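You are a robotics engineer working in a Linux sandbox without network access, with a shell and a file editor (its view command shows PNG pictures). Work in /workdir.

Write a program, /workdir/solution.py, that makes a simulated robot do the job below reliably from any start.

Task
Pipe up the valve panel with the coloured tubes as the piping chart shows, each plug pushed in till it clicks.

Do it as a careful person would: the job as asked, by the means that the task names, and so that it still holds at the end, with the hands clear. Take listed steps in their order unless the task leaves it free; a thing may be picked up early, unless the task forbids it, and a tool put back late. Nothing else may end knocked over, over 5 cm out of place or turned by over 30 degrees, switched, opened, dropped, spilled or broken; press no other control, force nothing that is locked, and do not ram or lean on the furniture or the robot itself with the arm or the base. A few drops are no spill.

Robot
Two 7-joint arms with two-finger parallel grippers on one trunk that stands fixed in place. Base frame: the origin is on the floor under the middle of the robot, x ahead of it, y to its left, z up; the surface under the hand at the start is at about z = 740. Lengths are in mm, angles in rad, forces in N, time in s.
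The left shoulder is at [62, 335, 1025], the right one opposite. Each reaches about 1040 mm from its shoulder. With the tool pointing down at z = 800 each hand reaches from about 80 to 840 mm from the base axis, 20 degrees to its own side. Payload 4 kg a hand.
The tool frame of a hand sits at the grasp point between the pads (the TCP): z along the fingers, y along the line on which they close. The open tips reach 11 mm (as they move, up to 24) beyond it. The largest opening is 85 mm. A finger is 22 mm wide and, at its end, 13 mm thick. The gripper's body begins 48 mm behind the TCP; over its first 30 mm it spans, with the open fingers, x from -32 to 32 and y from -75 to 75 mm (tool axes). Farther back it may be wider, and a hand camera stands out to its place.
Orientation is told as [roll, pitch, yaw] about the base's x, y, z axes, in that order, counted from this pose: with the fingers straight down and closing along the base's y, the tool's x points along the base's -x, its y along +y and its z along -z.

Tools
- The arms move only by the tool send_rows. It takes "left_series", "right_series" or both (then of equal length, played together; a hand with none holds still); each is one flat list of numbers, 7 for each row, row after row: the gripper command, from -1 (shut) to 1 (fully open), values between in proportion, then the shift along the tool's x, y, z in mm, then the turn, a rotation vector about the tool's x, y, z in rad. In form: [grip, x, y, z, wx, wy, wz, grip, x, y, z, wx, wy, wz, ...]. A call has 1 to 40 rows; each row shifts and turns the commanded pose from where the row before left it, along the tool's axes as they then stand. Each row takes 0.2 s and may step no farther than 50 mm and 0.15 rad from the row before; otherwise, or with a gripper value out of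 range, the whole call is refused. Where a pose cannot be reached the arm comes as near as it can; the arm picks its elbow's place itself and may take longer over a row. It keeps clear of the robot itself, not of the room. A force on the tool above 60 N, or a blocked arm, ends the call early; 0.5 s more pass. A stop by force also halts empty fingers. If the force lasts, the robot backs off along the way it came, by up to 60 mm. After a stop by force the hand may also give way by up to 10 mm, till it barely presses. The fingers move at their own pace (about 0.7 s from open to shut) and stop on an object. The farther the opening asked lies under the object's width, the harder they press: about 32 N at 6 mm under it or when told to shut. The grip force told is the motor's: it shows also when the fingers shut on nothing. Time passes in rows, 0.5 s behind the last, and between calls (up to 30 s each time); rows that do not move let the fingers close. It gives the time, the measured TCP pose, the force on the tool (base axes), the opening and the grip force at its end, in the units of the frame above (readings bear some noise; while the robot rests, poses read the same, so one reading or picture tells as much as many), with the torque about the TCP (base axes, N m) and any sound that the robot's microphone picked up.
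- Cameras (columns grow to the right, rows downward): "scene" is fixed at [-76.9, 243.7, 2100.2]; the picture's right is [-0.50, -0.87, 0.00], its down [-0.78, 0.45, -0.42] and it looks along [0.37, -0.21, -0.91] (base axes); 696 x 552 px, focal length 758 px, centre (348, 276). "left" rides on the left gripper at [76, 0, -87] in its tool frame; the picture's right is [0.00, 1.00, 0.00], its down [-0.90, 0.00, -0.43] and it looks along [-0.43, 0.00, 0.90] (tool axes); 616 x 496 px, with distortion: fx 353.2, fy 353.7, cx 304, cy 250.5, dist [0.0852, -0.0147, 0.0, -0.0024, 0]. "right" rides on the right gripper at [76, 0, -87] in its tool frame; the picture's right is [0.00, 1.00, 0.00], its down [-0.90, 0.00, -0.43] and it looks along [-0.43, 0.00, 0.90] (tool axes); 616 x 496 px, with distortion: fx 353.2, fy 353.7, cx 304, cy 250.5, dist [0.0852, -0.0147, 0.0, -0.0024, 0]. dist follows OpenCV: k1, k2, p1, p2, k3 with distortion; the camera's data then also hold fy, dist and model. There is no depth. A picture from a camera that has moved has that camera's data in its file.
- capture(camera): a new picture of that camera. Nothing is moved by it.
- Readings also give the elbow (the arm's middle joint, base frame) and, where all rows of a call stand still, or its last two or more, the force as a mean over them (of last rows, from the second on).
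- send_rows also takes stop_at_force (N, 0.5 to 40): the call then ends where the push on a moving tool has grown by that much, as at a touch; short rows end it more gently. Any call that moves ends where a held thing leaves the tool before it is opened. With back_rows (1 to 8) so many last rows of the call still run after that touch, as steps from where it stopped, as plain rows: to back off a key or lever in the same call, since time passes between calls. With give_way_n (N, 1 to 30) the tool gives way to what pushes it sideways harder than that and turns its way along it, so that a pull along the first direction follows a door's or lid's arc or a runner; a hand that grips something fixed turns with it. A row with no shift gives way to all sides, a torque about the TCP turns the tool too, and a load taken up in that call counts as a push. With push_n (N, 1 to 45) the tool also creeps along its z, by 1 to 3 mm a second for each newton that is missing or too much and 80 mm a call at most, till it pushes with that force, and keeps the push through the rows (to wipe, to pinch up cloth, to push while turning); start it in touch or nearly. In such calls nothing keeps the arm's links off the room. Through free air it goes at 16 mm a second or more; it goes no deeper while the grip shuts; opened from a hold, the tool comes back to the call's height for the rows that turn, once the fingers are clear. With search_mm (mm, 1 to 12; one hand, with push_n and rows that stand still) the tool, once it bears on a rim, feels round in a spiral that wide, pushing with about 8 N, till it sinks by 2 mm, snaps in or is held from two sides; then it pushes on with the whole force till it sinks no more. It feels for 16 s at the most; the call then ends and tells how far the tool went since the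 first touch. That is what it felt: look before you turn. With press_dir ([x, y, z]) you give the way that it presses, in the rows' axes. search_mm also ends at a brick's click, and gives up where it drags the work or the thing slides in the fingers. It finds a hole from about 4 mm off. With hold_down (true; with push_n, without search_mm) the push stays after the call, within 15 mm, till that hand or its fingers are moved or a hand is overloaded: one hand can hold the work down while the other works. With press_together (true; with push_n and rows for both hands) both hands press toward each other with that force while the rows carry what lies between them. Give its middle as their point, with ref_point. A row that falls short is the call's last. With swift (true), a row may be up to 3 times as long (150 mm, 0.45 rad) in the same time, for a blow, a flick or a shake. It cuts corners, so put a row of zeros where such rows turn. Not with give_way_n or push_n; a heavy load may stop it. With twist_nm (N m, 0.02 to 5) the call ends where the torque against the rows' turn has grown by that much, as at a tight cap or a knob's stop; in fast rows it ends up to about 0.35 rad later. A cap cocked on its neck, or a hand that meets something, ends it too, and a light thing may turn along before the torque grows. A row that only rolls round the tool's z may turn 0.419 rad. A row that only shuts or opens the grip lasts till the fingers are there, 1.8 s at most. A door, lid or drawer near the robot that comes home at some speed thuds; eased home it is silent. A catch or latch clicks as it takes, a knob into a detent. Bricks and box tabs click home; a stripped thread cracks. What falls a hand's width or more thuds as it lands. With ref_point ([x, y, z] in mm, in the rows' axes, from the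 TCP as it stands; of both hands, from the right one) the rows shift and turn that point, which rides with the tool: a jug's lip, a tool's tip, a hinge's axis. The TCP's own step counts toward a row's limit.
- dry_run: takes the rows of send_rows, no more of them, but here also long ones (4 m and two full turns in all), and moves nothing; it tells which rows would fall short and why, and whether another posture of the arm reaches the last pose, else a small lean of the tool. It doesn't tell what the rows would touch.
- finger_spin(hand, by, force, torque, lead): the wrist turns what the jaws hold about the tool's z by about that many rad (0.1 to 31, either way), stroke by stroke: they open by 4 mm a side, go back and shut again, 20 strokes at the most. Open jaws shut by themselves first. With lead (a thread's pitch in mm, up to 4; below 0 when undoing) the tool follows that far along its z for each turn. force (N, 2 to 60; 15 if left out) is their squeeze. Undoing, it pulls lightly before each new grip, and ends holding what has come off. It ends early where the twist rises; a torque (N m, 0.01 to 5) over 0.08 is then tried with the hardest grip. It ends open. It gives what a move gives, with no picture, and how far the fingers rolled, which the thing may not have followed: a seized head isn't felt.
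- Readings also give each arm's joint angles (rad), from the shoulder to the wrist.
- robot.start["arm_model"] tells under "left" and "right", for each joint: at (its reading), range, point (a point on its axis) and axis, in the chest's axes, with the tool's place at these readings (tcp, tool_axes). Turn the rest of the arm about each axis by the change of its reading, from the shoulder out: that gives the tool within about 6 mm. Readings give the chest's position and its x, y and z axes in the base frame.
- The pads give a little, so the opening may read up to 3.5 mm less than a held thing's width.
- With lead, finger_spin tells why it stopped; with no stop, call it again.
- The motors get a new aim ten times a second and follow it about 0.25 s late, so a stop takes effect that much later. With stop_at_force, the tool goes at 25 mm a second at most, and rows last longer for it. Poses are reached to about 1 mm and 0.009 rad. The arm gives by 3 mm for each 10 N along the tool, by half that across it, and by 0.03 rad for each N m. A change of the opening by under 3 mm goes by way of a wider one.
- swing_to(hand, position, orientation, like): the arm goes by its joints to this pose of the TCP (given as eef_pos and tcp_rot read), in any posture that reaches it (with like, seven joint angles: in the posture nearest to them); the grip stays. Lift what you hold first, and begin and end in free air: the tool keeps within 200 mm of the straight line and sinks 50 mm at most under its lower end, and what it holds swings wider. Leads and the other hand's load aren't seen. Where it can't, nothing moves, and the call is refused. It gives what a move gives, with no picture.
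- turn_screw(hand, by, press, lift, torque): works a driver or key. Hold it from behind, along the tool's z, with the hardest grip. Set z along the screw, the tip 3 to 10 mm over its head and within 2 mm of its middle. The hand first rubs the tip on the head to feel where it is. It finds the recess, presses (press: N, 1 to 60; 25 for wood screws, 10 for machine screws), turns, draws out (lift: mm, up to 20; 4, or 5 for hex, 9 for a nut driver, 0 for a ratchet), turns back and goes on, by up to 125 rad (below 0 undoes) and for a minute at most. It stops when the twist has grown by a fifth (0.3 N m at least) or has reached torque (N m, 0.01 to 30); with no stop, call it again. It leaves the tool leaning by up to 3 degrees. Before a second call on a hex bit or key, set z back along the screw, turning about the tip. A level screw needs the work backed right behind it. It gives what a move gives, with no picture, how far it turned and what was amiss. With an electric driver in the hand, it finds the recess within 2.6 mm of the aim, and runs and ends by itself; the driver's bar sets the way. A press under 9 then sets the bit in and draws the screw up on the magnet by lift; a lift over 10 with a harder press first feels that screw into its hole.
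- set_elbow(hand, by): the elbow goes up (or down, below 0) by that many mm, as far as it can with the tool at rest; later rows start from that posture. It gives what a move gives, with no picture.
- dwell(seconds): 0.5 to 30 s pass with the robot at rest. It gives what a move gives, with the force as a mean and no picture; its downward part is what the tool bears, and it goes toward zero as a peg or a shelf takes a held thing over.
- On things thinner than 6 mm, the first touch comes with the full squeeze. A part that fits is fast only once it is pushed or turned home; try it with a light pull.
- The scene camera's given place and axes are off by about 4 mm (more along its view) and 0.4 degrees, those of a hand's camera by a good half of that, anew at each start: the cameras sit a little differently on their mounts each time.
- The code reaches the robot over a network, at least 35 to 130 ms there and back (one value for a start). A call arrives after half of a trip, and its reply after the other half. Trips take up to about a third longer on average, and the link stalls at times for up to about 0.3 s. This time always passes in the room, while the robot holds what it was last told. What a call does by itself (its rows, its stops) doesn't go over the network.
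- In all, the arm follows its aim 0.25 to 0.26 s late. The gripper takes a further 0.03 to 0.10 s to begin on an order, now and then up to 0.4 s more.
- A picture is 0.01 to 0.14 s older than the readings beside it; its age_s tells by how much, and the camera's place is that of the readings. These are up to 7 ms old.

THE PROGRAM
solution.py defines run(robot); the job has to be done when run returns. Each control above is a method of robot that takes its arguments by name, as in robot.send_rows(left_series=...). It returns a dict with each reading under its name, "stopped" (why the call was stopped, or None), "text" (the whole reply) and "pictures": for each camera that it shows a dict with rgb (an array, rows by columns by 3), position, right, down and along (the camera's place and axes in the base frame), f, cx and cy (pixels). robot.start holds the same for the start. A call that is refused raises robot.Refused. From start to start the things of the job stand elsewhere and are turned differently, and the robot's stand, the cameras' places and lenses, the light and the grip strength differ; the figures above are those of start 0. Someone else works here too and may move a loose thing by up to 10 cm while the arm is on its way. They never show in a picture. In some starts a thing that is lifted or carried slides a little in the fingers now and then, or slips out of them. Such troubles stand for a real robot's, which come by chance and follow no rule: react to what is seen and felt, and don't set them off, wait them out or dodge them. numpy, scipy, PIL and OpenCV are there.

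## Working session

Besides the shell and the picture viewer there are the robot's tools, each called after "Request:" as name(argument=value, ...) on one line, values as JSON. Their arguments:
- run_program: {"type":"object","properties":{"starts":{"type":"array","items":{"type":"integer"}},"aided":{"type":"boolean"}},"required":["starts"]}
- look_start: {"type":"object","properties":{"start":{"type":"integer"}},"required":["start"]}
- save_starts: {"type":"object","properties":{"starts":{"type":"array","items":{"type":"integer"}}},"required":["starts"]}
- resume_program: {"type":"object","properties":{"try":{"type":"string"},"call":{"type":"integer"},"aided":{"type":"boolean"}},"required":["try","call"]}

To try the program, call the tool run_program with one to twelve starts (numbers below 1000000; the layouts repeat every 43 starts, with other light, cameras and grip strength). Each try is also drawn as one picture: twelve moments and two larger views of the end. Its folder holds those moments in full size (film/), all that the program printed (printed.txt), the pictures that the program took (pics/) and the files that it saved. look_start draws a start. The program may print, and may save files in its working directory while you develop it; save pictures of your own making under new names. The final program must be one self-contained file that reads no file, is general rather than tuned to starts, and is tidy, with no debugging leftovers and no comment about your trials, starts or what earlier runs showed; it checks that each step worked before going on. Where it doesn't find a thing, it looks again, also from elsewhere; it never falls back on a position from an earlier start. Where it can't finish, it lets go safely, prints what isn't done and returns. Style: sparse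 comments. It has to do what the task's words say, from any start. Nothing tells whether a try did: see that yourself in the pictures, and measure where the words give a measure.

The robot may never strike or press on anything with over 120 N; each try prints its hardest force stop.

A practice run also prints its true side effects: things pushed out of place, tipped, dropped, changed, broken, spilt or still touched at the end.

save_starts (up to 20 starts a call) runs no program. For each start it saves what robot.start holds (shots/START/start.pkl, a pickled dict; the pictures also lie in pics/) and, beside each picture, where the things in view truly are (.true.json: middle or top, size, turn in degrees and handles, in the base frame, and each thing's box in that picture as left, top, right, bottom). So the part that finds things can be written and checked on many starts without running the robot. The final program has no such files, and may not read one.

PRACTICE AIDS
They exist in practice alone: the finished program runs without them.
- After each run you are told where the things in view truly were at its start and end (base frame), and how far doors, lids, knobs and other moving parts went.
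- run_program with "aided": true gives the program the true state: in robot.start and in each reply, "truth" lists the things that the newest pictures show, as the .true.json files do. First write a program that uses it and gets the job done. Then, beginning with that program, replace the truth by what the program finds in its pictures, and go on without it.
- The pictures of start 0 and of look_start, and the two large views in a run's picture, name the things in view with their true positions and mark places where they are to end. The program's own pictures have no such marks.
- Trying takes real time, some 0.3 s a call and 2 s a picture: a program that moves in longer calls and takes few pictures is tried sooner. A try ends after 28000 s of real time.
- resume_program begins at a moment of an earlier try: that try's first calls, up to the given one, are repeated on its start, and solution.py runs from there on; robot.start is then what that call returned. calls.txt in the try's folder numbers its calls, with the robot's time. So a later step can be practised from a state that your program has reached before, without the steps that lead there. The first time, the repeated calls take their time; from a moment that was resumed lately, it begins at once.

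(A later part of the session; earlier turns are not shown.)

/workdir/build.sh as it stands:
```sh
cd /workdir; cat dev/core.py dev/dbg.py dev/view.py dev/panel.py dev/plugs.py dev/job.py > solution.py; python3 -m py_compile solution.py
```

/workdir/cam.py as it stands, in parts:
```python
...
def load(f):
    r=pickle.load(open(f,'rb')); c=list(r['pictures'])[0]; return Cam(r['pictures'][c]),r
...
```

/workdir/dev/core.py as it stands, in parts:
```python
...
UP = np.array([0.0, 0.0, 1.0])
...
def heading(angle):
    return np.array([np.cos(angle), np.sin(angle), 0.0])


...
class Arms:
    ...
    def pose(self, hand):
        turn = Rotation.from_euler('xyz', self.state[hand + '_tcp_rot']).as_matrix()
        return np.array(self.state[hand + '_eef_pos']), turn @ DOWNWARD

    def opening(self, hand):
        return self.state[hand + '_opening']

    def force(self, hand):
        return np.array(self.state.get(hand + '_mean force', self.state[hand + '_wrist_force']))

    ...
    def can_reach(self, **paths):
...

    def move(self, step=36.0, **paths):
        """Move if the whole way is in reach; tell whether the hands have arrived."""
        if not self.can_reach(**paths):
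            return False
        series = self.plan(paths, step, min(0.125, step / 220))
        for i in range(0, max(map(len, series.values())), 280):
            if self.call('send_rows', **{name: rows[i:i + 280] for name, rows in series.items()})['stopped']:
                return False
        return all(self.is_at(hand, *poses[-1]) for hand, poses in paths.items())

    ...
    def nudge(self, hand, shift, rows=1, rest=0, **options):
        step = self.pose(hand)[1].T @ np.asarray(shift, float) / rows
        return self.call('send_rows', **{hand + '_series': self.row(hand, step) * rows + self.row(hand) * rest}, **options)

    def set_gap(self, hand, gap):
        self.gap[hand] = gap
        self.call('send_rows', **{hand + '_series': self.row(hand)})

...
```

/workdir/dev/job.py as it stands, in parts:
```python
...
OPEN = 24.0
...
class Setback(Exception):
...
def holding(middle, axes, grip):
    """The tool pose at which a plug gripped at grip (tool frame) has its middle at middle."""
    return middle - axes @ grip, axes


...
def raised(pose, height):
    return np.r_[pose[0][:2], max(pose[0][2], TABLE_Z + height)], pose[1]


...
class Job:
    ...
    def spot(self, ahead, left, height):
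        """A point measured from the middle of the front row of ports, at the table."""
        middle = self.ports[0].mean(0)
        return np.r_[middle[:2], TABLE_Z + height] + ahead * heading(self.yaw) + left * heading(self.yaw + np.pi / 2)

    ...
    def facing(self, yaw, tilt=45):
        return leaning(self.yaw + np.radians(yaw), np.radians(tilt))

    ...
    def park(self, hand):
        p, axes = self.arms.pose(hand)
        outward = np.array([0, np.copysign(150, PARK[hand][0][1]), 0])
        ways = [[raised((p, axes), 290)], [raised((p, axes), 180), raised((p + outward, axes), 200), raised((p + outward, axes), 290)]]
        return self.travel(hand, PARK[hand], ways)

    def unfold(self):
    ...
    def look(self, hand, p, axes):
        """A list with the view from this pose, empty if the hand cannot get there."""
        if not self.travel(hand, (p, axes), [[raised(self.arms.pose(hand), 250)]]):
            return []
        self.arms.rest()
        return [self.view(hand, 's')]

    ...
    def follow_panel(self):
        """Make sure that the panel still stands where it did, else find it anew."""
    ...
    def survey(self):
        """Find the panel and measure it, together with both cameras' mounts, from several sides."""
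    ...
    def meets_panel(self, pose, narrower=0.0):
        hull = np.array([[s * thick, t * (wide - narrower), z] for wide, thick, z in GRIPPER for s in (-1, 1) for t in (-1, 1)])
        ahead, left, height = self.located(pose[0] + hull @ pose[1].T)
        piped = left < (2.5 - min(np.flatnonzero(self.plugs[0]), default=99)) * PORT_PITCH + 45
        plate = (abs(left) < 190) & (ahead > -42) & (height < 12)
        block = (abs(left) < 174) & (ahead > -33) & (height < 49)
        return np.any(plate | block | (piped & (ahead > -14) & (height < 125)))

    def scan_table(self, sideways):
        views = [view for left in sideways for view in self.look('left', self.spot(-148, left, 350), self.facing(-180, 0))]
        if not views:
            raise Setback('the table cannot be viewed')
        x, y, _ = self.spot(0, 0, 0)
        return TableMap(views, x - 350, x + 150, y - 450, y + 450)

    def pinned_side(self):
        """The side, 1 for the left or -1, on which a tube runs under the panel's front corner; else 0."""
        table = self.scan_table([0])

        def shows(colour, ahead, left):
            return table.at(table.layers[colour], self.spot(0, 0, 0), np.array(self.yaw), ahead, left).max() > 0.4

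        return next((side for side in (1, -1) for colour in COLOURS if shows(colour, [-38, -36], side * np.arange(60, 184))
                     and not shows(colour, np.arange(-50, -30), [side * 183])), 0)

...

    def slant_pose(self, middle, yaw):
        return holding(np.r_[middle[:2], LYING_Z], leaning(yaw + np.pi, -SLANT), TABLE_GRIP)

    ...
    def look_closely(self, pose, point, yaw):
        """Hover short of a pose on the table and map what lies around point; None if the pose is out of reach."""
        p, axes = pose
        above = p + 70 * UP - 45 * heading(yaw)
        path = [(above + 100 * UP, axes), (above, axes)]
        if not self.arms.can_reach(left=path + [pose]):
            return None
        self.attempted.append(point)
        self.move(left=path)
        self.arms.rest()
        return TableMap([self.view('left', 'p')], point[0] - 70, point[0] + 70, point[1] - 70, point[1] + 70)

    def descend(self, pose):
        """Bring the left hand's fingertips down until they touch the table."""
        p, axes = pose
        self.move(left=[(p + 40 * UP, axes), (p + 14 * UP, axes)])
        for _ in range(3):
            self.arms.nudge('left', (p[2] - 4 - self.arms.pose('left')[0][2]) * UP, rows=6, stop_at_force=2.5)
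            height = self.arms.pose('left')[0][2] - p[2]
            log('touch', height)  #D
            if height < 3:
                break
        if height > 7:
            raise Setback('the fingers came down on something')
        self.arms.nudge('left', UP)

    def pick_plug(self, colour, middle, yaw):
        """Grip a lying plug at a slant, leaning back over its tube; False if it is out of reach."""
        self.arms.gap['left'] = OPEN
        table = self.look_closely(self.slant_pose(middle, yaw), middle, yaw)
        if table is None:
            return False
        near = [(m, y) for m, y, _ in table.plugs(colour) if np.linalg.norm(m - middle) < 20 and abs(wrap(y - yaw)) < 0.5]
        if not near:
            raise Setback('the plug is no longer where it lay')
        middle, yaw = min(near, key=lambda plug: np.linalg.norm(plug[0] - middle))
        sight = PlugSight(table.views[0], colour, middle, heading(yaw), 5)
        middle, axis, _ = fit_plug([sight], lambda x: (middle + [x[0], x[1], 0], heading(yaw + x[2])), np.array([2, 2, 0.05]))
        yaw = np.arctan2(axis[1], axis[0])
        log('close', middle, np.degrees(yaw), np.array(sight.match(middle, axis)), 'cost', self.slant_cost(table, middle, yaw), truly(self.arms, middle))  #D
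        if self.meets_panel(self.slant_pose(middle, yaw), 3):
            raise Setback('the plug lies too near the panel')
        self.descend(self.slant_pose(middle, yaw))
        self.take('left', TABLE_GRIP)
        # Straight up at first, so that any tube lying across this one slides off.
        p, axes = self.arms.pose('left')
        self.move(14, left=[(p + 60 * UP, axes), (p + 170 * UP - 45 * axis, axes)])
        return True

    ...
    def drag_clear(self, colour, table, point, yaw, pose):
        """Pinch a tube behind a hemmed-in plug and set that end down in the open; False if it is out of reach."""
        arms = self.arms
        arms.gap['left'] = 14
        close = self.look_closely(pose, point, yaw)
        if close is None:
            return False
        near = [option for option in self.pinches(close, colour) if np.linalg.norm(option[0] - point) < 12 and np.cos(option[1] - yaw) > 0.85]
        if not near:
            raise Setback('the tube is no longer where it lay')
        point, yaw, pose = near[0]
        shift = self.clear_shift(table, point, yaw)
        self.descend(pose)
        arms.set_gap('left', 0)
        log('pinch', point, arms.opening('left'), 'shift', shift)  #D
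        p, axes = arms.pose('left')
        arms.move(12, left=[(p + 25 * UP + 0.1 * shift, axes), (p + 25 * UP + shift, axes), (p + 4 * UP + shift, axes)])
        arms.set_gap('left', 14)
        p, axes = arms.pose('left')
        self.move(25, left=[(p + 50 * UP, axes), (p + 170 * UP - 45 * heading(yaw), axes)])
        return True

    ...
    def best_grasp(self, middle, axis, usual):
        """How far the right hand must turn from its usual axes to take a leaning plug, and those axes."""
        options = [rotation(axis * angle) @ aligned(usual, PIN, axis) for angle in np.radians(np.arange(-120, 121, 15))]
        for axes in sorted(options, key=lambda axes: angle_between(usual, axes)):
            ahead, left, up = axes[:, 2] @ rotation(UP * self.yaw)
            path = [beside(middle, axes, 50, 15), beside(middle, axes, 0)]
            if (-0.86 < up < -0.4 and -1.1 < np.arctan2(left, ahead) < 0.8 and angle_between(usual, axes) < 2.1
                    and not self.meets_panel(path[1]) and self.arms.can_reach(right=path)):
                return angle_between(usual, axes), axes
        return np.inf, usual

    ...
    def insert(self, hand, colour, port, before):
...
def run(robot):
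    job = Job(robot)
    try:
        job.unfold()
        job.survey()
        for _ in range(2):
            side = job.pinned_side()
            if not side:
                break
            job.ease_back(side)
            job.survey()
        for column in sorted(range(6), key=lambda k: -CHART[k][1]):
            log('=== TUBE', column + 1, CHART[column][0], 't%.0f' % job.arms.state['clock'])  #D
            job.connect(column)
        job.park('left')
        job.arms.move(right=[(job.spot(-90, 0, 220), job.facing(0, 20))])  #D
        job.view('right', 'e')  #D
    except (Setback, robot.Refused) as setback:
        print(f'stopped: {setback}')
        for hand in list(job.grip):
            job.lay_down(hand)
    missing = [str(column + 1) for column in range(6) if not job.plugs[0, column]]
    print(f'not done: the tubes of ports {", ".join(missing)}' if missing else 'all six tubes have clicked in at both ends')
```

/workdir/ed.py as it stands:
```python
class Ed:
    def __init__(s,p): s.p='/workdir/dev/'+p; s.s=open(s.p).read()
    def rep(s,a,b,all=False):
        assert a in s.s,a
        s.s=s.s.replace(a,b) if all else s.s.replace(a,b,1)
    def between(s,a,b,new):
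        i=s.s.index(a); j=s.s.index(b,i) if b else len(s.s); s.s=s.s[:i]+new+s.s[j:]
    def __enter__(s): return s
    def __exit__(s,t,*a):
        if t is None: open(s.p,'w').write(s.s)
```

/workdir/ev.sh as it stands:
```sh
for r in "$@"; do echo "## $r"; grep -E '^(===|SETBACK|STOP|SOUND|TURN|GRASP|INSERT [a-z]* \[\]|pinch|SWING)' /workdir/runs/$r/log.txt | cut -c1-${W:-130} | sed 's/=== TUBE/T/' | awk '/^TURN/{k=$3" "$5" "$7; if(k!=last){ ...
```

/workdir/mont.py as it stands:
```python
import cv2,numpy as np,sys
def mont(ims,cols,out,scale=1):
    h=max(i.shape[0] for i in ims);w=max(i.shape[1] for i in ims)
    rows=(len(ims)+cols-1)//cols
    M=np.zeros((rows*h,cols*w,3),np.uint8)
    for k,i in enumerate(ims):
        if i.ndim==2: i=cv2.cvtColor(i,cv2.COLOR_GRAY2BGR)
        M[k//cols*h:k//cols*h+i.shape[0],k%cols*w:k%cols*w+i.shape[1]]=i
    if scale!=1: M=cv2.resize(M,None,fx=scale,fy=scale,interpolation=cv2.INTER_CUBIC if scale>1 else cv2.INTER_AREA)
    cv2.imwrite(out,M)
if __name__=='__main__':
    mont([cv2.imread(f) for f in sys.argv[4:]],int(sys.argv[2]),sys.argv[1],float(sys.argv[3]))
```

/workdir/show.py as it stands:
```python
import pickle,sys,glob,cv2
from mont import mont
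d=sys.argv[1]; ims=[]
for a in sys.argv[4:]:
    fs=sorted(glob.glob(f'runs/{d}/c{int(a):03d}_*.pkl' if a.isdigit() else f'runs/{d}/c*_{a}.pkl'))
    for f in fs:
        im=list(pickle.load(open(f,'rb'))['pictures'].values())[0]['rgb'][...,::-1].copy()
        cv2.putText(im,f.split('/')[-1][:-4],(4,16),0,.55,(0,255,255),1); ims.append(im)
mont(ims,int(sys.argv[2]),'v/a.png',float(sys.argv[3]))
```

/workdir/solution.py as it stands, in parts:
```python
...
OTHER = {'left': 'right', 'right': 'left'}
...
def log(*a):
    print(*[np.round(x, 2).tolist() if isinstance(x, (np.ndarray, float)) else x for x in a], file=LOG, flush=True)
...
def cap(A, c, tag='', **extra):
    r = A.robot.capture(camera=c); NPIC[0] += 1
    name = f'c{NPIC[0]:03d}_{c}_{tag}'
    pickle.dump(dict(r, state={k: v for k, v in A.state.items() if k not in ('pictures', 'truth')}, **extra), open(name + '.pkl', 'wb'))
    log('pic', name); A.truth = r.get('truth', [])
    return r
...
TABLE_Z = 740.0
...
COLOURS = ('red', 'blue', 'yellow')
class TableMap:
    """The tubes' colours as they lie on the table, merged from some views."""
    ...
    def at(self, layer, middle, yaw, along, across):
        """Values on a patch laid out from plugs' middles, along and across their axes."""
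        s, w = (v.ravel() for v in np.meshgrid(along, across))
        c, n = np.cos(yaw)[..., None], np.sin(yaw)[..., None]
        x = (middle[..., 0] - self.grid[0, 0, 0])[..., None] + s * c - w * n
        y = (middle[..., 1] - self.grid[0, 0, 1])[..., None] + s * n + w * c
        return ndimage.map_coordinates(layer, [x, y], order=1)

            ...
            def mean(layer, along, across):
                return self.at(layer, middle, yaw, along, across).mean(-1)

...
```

View /workdir/v/a.png

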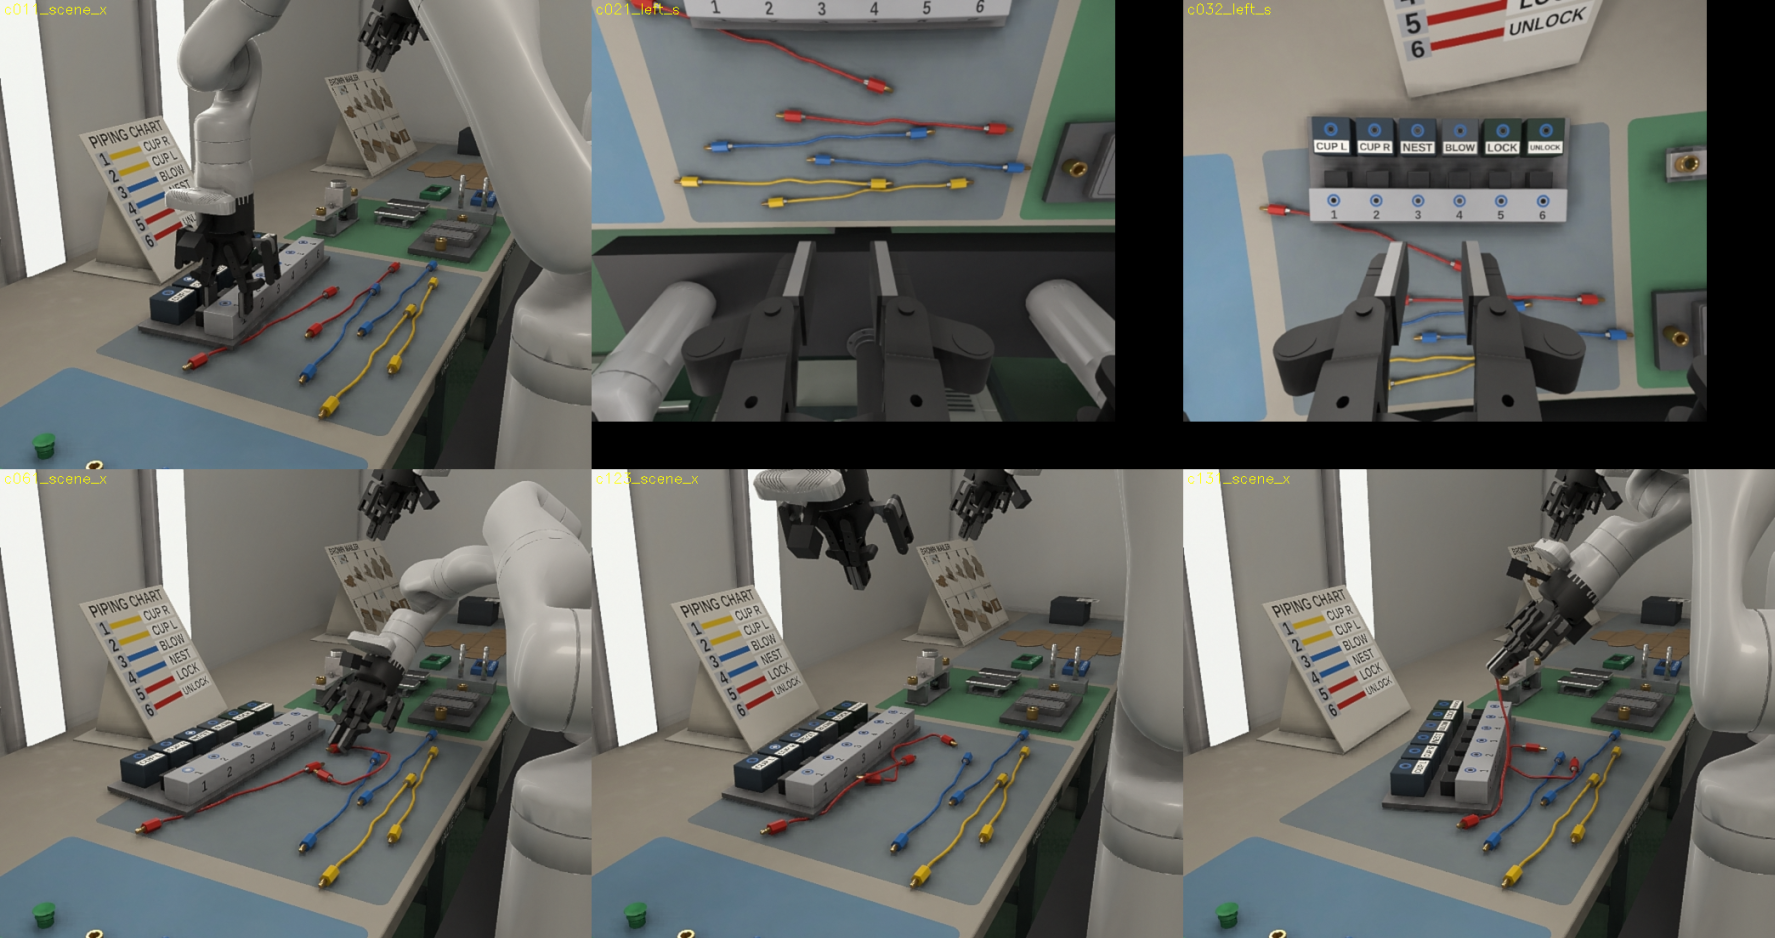

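```bash
cd /workdir; cat > /tmp/e.py <<'EOF'
import sys; sys.path.insert(0,'/workdir')
from ed import Ed
with Ed('core.py') as e:
    e.rep("    def move(self, step=36.0",'''    def can_visit(self, hand, poses):
        """Whether the hand can follow these poses and stop at each of them."""
        return all(self.can_reach(**{hand: poses[:n]}) for n in range(len(poses), 0, -1))

    def move(self, step=36.0''')
with Ed('job.py') as e:
    e.rep("and not self.meets_panel(path[1]) and self.arms.can_reach(right=path)):","and not self.meets_panel(path[1]) and self.arms.can_visit('right', path)):")
    e.rep("if not self.arms.can_reach(left=path + [pose]):","if not self.arms.can_visit('left', path + [pose]):")
    e.rep("""        self.move(14, left=[(p + 60 * UP, axes), (p + 170 * UP - 45 * axis, axes)])
""","""        path = [(p + 60 * UP, axes), (p + 170 * UP - 45 * axis, axes)]
        self.move(14, left=path if self.arms.can_reach(left=path) else path[:1])
""")
    e.between("    def descend(self","    def pick_plug",'''    def descend(self, hand, pose):
        """Bring the fingertips down until they touch the table."""
        p, axes = pose
        self.move(**{hand: [(p + 40 * UP, axes), (p + 14 * UP, axes)]})
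        for _ in range(3):
            self.arms.nudge(hand, (p[2] - 4 - self.arms.pose(hand)[0][2]) * UP, rows=6, stop_at_force=2.5)
            height = self.arms.pose(hand)[0][2] - p[2]
            log('touch', height)  #D
            if height < 3:
                break
        if height > 7:
            raise Setback('the fingers came down on something')
        self.arms.nudge(hand, UP)

''')
    e.rep("self.descend(self.slant","self.descend('left', self.slant")
    e.rep("self.descend(pose)","self.descend('left', pose)")
    e.between("    def pinned_side(self","    def slant_pose",'''    def pinned_tube(self):
        """The side (1 for the left) and the outer part of a tube that runs in under a corner of the panel, or None."""
        table = self.scan_table([0])

        def where(colour, ahead, left):
            spots = [self.spot(a, b, 0) for a in ahead for b in left]
            return np.array(spots)[table.at(table.layers[colour], np.array(spots), np.zeros(len(spots)), [0], [0])[:, 0] > 0.4]

        for side in (1, -1):
            for colour in COLOURS:
                if len(where(colour, [-38, -36], side * np.arange(60, 184))) and not len(where(colour, range(-50, -30), [side * 183])):
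                    table = self.map_table(self.look('left', self.spot(-20, 150 * side, 300), self.facing(-180, -20)))
                    outside = where(colour, range(-35, 40), side * np.arange(204, 212))
                    if len(outside):
                        return side, outside.mean(0)
        return None

    def free_tube(self, side, point):
        """Steady the panel by its front block and draw the tube at point out from under the corner."""
        arms = self.arms
        puller, holder = ('left', 'right')[::side]
        axes = {'left': self.facing(-90, 15), 'right': self.facing(-90, -25)}
        pinch = holding(point + 0.5 * UP, axes[puller], [11 * side, 0, 23.5])
        block = holding(self.spot(-7, 110 * side, 35), axes[holder], [-11 * side, 0, 21])
        self.park('left')
        arms.gap.update({puller: 26, holder: 62})
        try:
            self.move(**{holder: [raised(block, 200), raised(block, 90)]})
            self.move(12, **{holder: [block]})
            arms.set_gap(holder, 0)
            self.move(**{puller: [raised(pinch, 200), raised(pinch, 70)]})
            self.descend(puller, pinch)
            arms.set_gap(puller, 0)
            log('SOUND BLOCK', arms.opening(holder), arms.opening(puller))  #D
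            cap(arms, 'scene', 'x')  #D
            for _ in range(8):
                arms.nudge(puller, -8 * heading(self.yaw) + UP, rows=3)
                log('SOUND PULL', arms.force(puller), arms.force(holder), arms.opening(puller))  #D
            cap(arms, 'scene', 'x')  #D
        except Setback as setback:
            print(f'freeing a tube: {setback}')
        for hand, gap in ((puller, 26), (holder, 62)):
            arms.set_gap(hand, gap)
            arms.move(20, **{hand: [raised(arms.pose(hand), 200)]})
            arms.gap[hand] = OPEN
            self.park(hand)

''')
    e.between("        if not views:\n            raise Setback('the table cannot be viewed')","    def pinned_tube",'''        return self.map_table(views)

    def map_table(self, views):
        if not views:
            raise Setback('the table cannot be viewed')
        x, y, _ = self.spot(0, 0, 0)
        return TableMap(views, x - 350, x + 150, y - 450, y + 450)

''')
    e.between("        for _ in range(2):\n            side = job","        for column in sorted",'''        for _ in range(3):
            pinned = job.pinned_tube()
            if not pinned:
                break
            job.free_tube(*pinned)
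            job.survey()
''')
EOF
python3 /tmp/e.py; sh build.sh
cat > dev/pin.py <<'EOF'

def run(robot):
    job = Job(robot); arms = job.arms
    job.unfold(); job.survey()
    for _ in range(2):
        pinned = job.pinned_tube()
        log('SOUND PINNED', pinned)
        if not pinned: break
        job.free_tube(*pinned); job.follow_panel()
EOF
cat dev/pin.py >> solution.py
```

```text
(no output)
```

Request:
run_program(starts=[15], aided=true)

```text
start 15: the program ran to its end; ended at 231 s after 172 calls; force stops 0; side effects: none; picture: runs/025_start15/film.png
truly, at the start (base frame, mm): yellow tube middle [274.0, 11.0, 743.0]; yellow plug middle [259.0, 154.0, 746.0], turned -102.0 degrees; yellow plug middle [288.0, -132.0, 746.0], turned -115.0 degrees; yellow tube middle [292.0, 132.0, 743.0]; yellow plug middle [294.0, 275.0, 746.0], turned -109.0 degrees; yellow plug middle [289.0, -12.0, 746.0], turned -122.0 degrees; blue tube middle [319.0, -65.0, 743.0]; blue plug middle [327.0, 78.0, 746.0], turned -132.0 degrees; blue plug middle [311.0, -209.0, 746.0], turned -70.0 degrees; blue tube middle [355.0, 78.0, 743.0]; blue plug middle [346.0, 221.0, 746.0], turned -126.0 degrees; blue plug middle [364.0, -65.0, 746.0], turned -63.0 degrees; red tube middle [378.0, -28.0, 743.0]; red plug middle [388.0, 115.0, 746.0], turned -106.0 degrees; red plug middle [367.0, -171.0, 746.0], turned -126.0 degrees; red tube middle [452.0, 120.0, 744.0]
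truly, at the end (base frame, mm): yellow tube middle [274.0, 11.0, 743.0]; yellow plug middle [259.0, 154.0, 746.0], turned -102.0 degrees; yellow plug middle [288.0, -132.0, 746.0], turned -115.0 degrees; yellow tube middle [292.0, 132.0, 743.0]; yellow plug middle [294.0, 275.0, 746.0], turned -109.0 degrees; yellow plug middle [289.0, -12.0, 746.0], turned -122.0 degrees; blue tube middle [319.0, -65.0, 743.0]; blue plug middle [327.0, 78.0, 746.0], turned -132.0 degrees; blue plug middle [311.0, -209.0, 746.0], turned -70.0 degrees; blue tube middle [355.0, 78.0, 743.0]; blue plug middle [346.0, 221.0, 746.0], turned -126.0 degrees; blue plug middle [364.0, -65.0, 746.0], turned -63.0 degrees; red tube middle [378.0, -28.0, 743.0]; red plug middle [388.0, 115.0, 746.0], turned -106.0 degrees; red plug middle [367.0, -171.0, 746.0], turned -126.0 degrees; red tube middle [412.0, 134.0, 747.0]
```

```bash
cd /workdir; sh ev.sh 025_start15; grep -E '^(FOLLOW|NOREACH|touch|pic)' runs/025_start15/log.txt | tail -18 | cut -c1-200| tr '\n' ';'; python3 show.py 025_start15 3 0.8 x 14 15 19
```

```text
## 025_start15
SOUND PINNED (1, array([475.66165484, 232.12208672, 740.        ]))
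SOUND BLOCK 43.9 2.8
SOUND PULL [0.9, 1.5, 0.9] [0.9, 1.3, -0.5] 2.8
SOUND PULL [3.5, -0.3, -0.9] [0.1, 1.8, -0.2] 2.8
SOUND PULL [8.6, -3.7, -2.5] [0.5, 1.3, 0.7] 2.8
SOUND PULL [12.9, -8.2, -6.3] [-4.5, -3.6, 1.1] 2.9
SOUND PULL [18.3, -8.7, -12.1] [-8.3, -4.9, 4.5] 2.9
SOUND PULL [22.3, -10.1, -12.3] [-13.9, -4.2, 4.9] 2.9
SOUND PULL [25.4, -9.3, -14.2] [-17.0, -3.3, 5.9] 2.9
SOUND PULL [29.0, -10.1, -16.1] [-23.1, -4.1, 6.4] 2.9
SOUND MOVED [543.91, 37.86, 0.1]
SOUND PINNED (1, array([442.34137278, 238.19785182, 740.        ]))
SOUND BLOCK 43.7 2.9
SOUND PULL [5.4, -1.5, -0.1] [0.9, 0.6, 0.2] 3.5
SOUND PULL [12.8, -4.9, -3.4] [-2.4, -1.2, 2.1] 3.5
SOUND PULL [15.9, -6.6, -5.9] [-7.5, -3.1, 3.3] 3.5
SOUND PULL [23.5, -7.1, -9.5] [-10.4, -4.9, 5.6] 3.5
SOUND PULL [26.5, -7.6, -11.8] [-15.3, -2.8, 2.7] 3.5
SOUND PULL [30.2, -8.7, -14.3] [-19.9, -4.4, 8.2] 3.5
SOUND PULL [33.3, -9.0, -16.5] [-25.5, -5.8, 7.9] 3.5
SOUND PULL [36.2, -9.2, -17.9] [-26.9, -3.6, 7.5] 3.5
SOUND MOVED [532.31, 47.61, 0.13]

pic c010_left_s;pic c011_left_s;touch -0.75;pic c012_scene_x;pic c013_scene_x;pic c014_left_s;FOLLOW 0 12 [None, None, None, None, None, None, None, None, None, None, None, None];pic c015_left_s;pic c016_left_s;pic c017_left_s;pic c018_left_s;touch -0.45;pic c019_scene_x;pic c020_scene_x;pic c021_left_s;FOLLOW 0 12 [None, None, None, None, None, None, None, None, None, None, None, None];pic c022_left_s;pic c023_left_s;
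```

View /workdir/v/a.png

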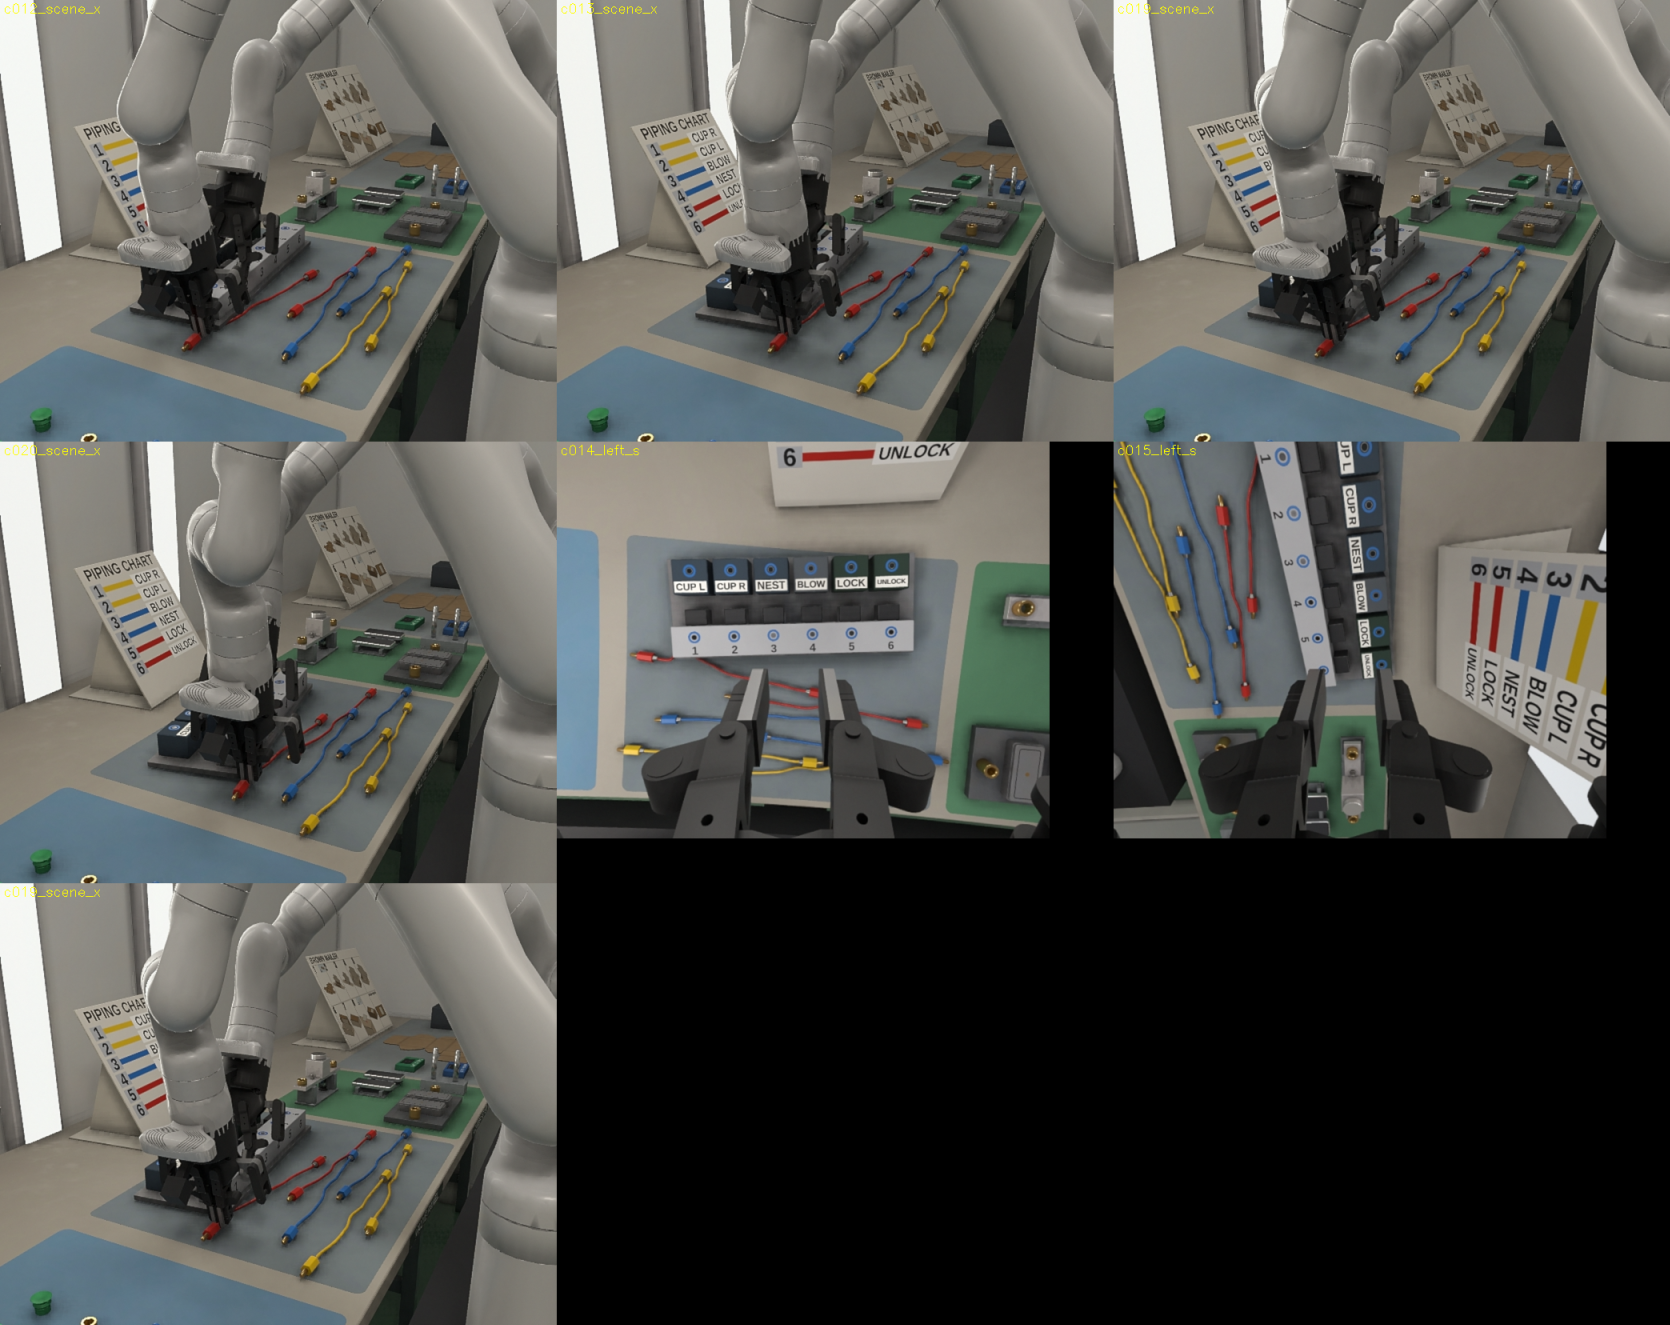

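```bash
cd /workdir; python3 - <<'EOF'
import pickle,glob,cv2,numpy as np
from mont import mont
def z(run,n,x,y,h=55):
    f=glob.glob(f'runs/{run}/c{n:03d}_*.pkl')[0]
    im=list(pickle.load(open(f,'rb'))['pictures'].values())[0]['rgb'][...,::-1]
    im=cv2.resize(im[max(0,y-h):y+h,max(0,x-h):x+h],(500,500),interpolation=cv2.INTER_CUBIC)
    im=np.clip(im*1.4,0,255).astype(np.uint8)
    cv2.putText(im,f'{run} {n}',(4,16),0,.55,(0,255,255),1); return im
mont([z('023_start15',30,300,255),z('024_start15',11,275,395),z('024_start15',61,235,405),z('024_start15',123,245,400),z('024_start15',131,360,395),z('021_start15',11,410,130)],3,'v/a.png',1.0)
EOF
```

```text
(no output)
```

View /workdir/v/a.png

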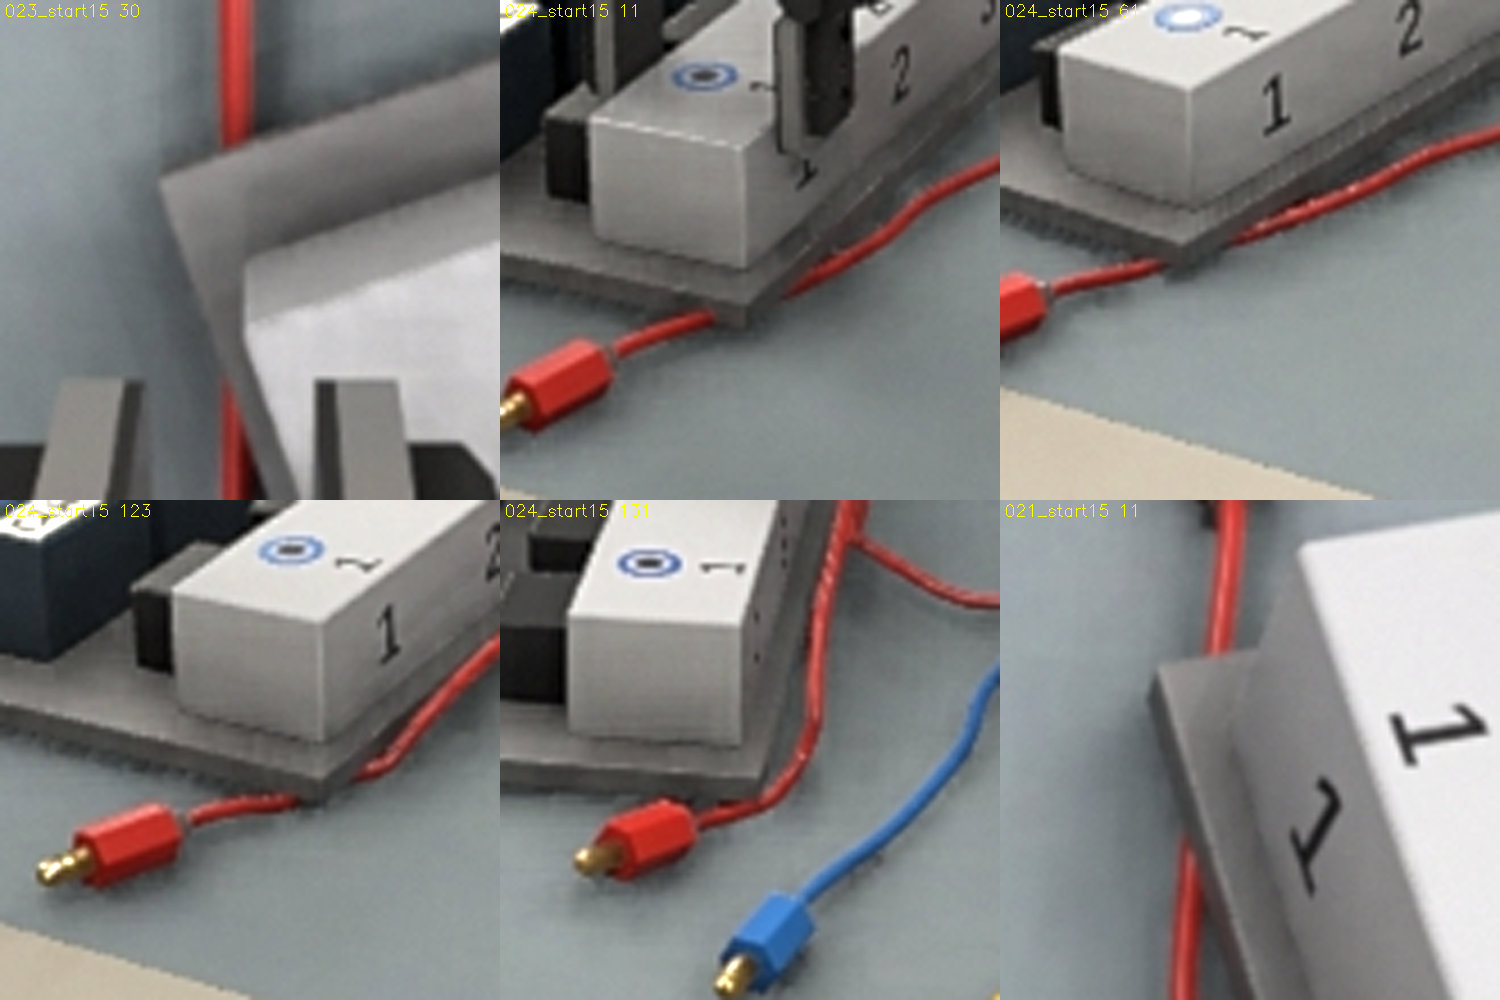

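```bash
cd /workdir; cat > /tmp/e.py <<'EOF'
import sys; sys.path.insert(0,'/workdir')
from ed import Ed
with Ed('job.py') as e:
    e.between("    def free_tube(self","    def slant_pose",'''    def free_tube(self, side, point):
        """Lift that end of the panel a little by its front block, and draw the tube at point out from under it."""
        arms = self.arms
        puller, lifter = ('left', 'right')[::side]
        pinch = holding(point + 0.5 * UP, self.facing(-90, 28 * side), [11 * side, 0, 23.5])
        block = self.spot(-7, 112 * side, 54), self.facing(-90, 0)
        self.park('left')
        arms.gap.update({puller: 26, lifter: 62})
        try:
            self.move(**{lifter: [raised(block, 200), raised(block, 90)]})
            self.move(12, **{lifter: [block]})
            self.move(**{puller: [raised(pinch, 200), raised(pinch, 70)]})
            self.descend(puller, pinch)
            for hand in OTHER:
                arms.set_gap(hand, 0)
            log('SOUND BLOCK', arms.opening(lifter), arms.opening(puller), arms.force(lifter))  #D
            for _ in range(4):
                arms.nudge(lifter, 5 * UP, rows=3, rest=2)
                log('SOUND LIFT', arms.force(puller), arms.force(lifter), arms.pose(lifter)[0][2] - TABLE_Z)  #D
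            cap(arms, 'scene', 'x')  #D
            for _ in range(6):
                arms.nudge(puller, -10 * heading(self.yaw) + 0.5 * UP, rows=3, rest=2)
                log('SOUND PULL', arms.force(puller), arms.force(lifter), arms.opening(puller))  #D
                if np.linalg.norm(arms.force(puller)) > 15:
                    break
            cap(arms, 'scene', 'x')  #D
            for _ in range(12):
                if arms.force(lifter)[2] > -3:
                    break
                arms.nudge(lifter, -2.5 * UP, rest=3)
                log('SOUND LOWER', arms.force(lifter), arms.pose(lifter)[0][2] - TABLE_Z)  #D
        except Setback as setback:
            print(f'freeing a tube: {setback}')
        for hand, gap in ((puller, 26), (lifter, 62)):
            arms.set_gap(hand, gap)
            arms.move(20, **{hand: [raised(arms.pose(hand), 200)]})
            arms.gap[hand] = OPEN
            self.park(hand)

''')
EOF
python3 /tmp/e.py; sh build.sh; cat dev/pin.py >> solution.py
```

```text
(no output)
```

Request:
run_program(starts=[15], aided=true)

```text
start 15: the program ran to its end; ended at 170 s after 122 calls; force stops 2, the hardest at 60 N; side effects: none; picture: runs/026_start15/film.png
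truly, at the start (base frame, mm): yellow tube middle [274.0, 11.0, 743.0]; yellow plug middle [259.0, 154.0, 746.0], turned -102.0 degrees; yellow plug middle [288.0, -132.0, 746.0], turned -115.0 degrees; yellow tube middle [292.0, 132.0, 743.0]; yellow plug middle [294.0, 275.0, 746.0], turned -109.0 degrees; yellow plug middle [289.0, -12.0, 746.0], turned -122.0 degrees; blue tube middle [319.0, -65.0, 743.0]; blue plug middle [327.0, 78.0, 746.0], turned -132.0 degrees; blue plug middle [311.0, -209.0, 746.0], turned -70.0 degrees; blue tube middle [355.0, 78.0, 743.0]; blue plug middle [346.0, 221.0, 746.0], turned -126.0 degrees; blue plug middle [364.0, -65.0, 746.0], turned -63.0 degrees; red tube middle [378.0, -28.0, 743.0]; red plug middle [388.0, 115.0, 746.0], turned -106.0 degrees; red plug middle [367.0, -171.0, 746.0], turned -126.0 degrees; red tube middle [452.0, 120.0, 744.0]
truly, at the end (base frame, mm): yellow tube middle [274.0, 11.0, 743.0]; yellow plug middle [259.0, 154.0, 746.0], turned -102.0 degrees; yellow plug middle [288.0, -132.0, 746.0], turned -115.0 degrees; yellow tube middle [292.0, 132.0, 743.0]; yellow plug middle [294.0, 275.0, 746.0], turned -109.0 degrees; yellow plug middle [289.0, -12.0, 746.0], turned -122.0 degrees; blue tube middle [319.0, -65.0, 743.0]; blue plug middle [327.0, 78.0, 746.0], turned -132.0 degrees; blue plug middle [311.0, -209.0, 746.0], turned -70.0 degrees; blue tube middle [355.0, 78.0, 743.0]; blue plug middle [346.0, 221.0, 746.0], turned -126.0 degrees; blue plug middle [364.0, -65.0, 746.0], turned -63.0 degrees; red tube middle [378.0, -28.0, 743.0]; red plug middle [388.0, 115.0, 746.0], turned -106.0 degrees; red plug middle [367.0, -171.0, 746.0], turned -126.0 degrees; red tube middle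 [450.0, 120.0, 744.0]
freeing a tube: a move did not get there
freeing a tube: a move did not get there
```

```bash
cd /workdir; wc -l dev/*.py; cat build.sh; cat lf.sh; cat ev.sh; cat dev/pin.py
```

```text
  162 dev/core.py
   38 dev/dbg.py
   41 dev/e1.py
   26 dev/e2.py
   16 dev/inject.py
  721 dev/job.py
   31 dev/kink.py
   94 dev/panel.py
    9 dev/pin.py
  143 dev/plugs.py
   60 dev/view.py
 1341 total
cd /workdir; cat dev/core.py dev/dbg.py dev/view.py dev/panel.py dev/plugs.py dev/job.py > solution.py; python3 -m py_compile solution.py
grep -v '^pic' /workdir/runs/$1/log.txt | sed 's/ q \[[^]]*\] ez [0-9]*//' | awk -v a=$2 -v b=$3 '/^  t[0-9]/{t=substr($1,2)+0} t>=a&&t<=b' | cut -c1-${4:-170}
for r in "$@"; do echo "## $r"; grep -E '^(===|SETBACK|STOP|SOUND|TURN|GRASP|INSERT [a-z]* \[\]|pinch|SWING)' /workdir/runs/$r/log.txt | cut -c1-${W:-130} | sed 's/=== TUBE/T/' | awk '/^TURN/{k=$3" "$5" "$7; if(k!=last){if(o)print ""; printf "TURN tilt %s az %s yaw %s:",$3,$5,$7}; printf " %s=%s",$8,$9; last=k; o=1; next} {last=""} /^GRASP tilt [0-9] twist 0/{next} /^T /{printf "%s%s", (o?"":"| "), $0 " | "; o=1; next} {if(o)print ""; o=0; print}'; echo; done

def run(robot):
    job = Job(robot); arms = job.arms
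    job.unfold(); job.survey()
    for _ in range(2):
        pinned = job.pinned_tube()
        log('SOUND PINNED', pinned)
        if not pinned: break
        job.free_tube(*pinned); job.follow_panel()
```

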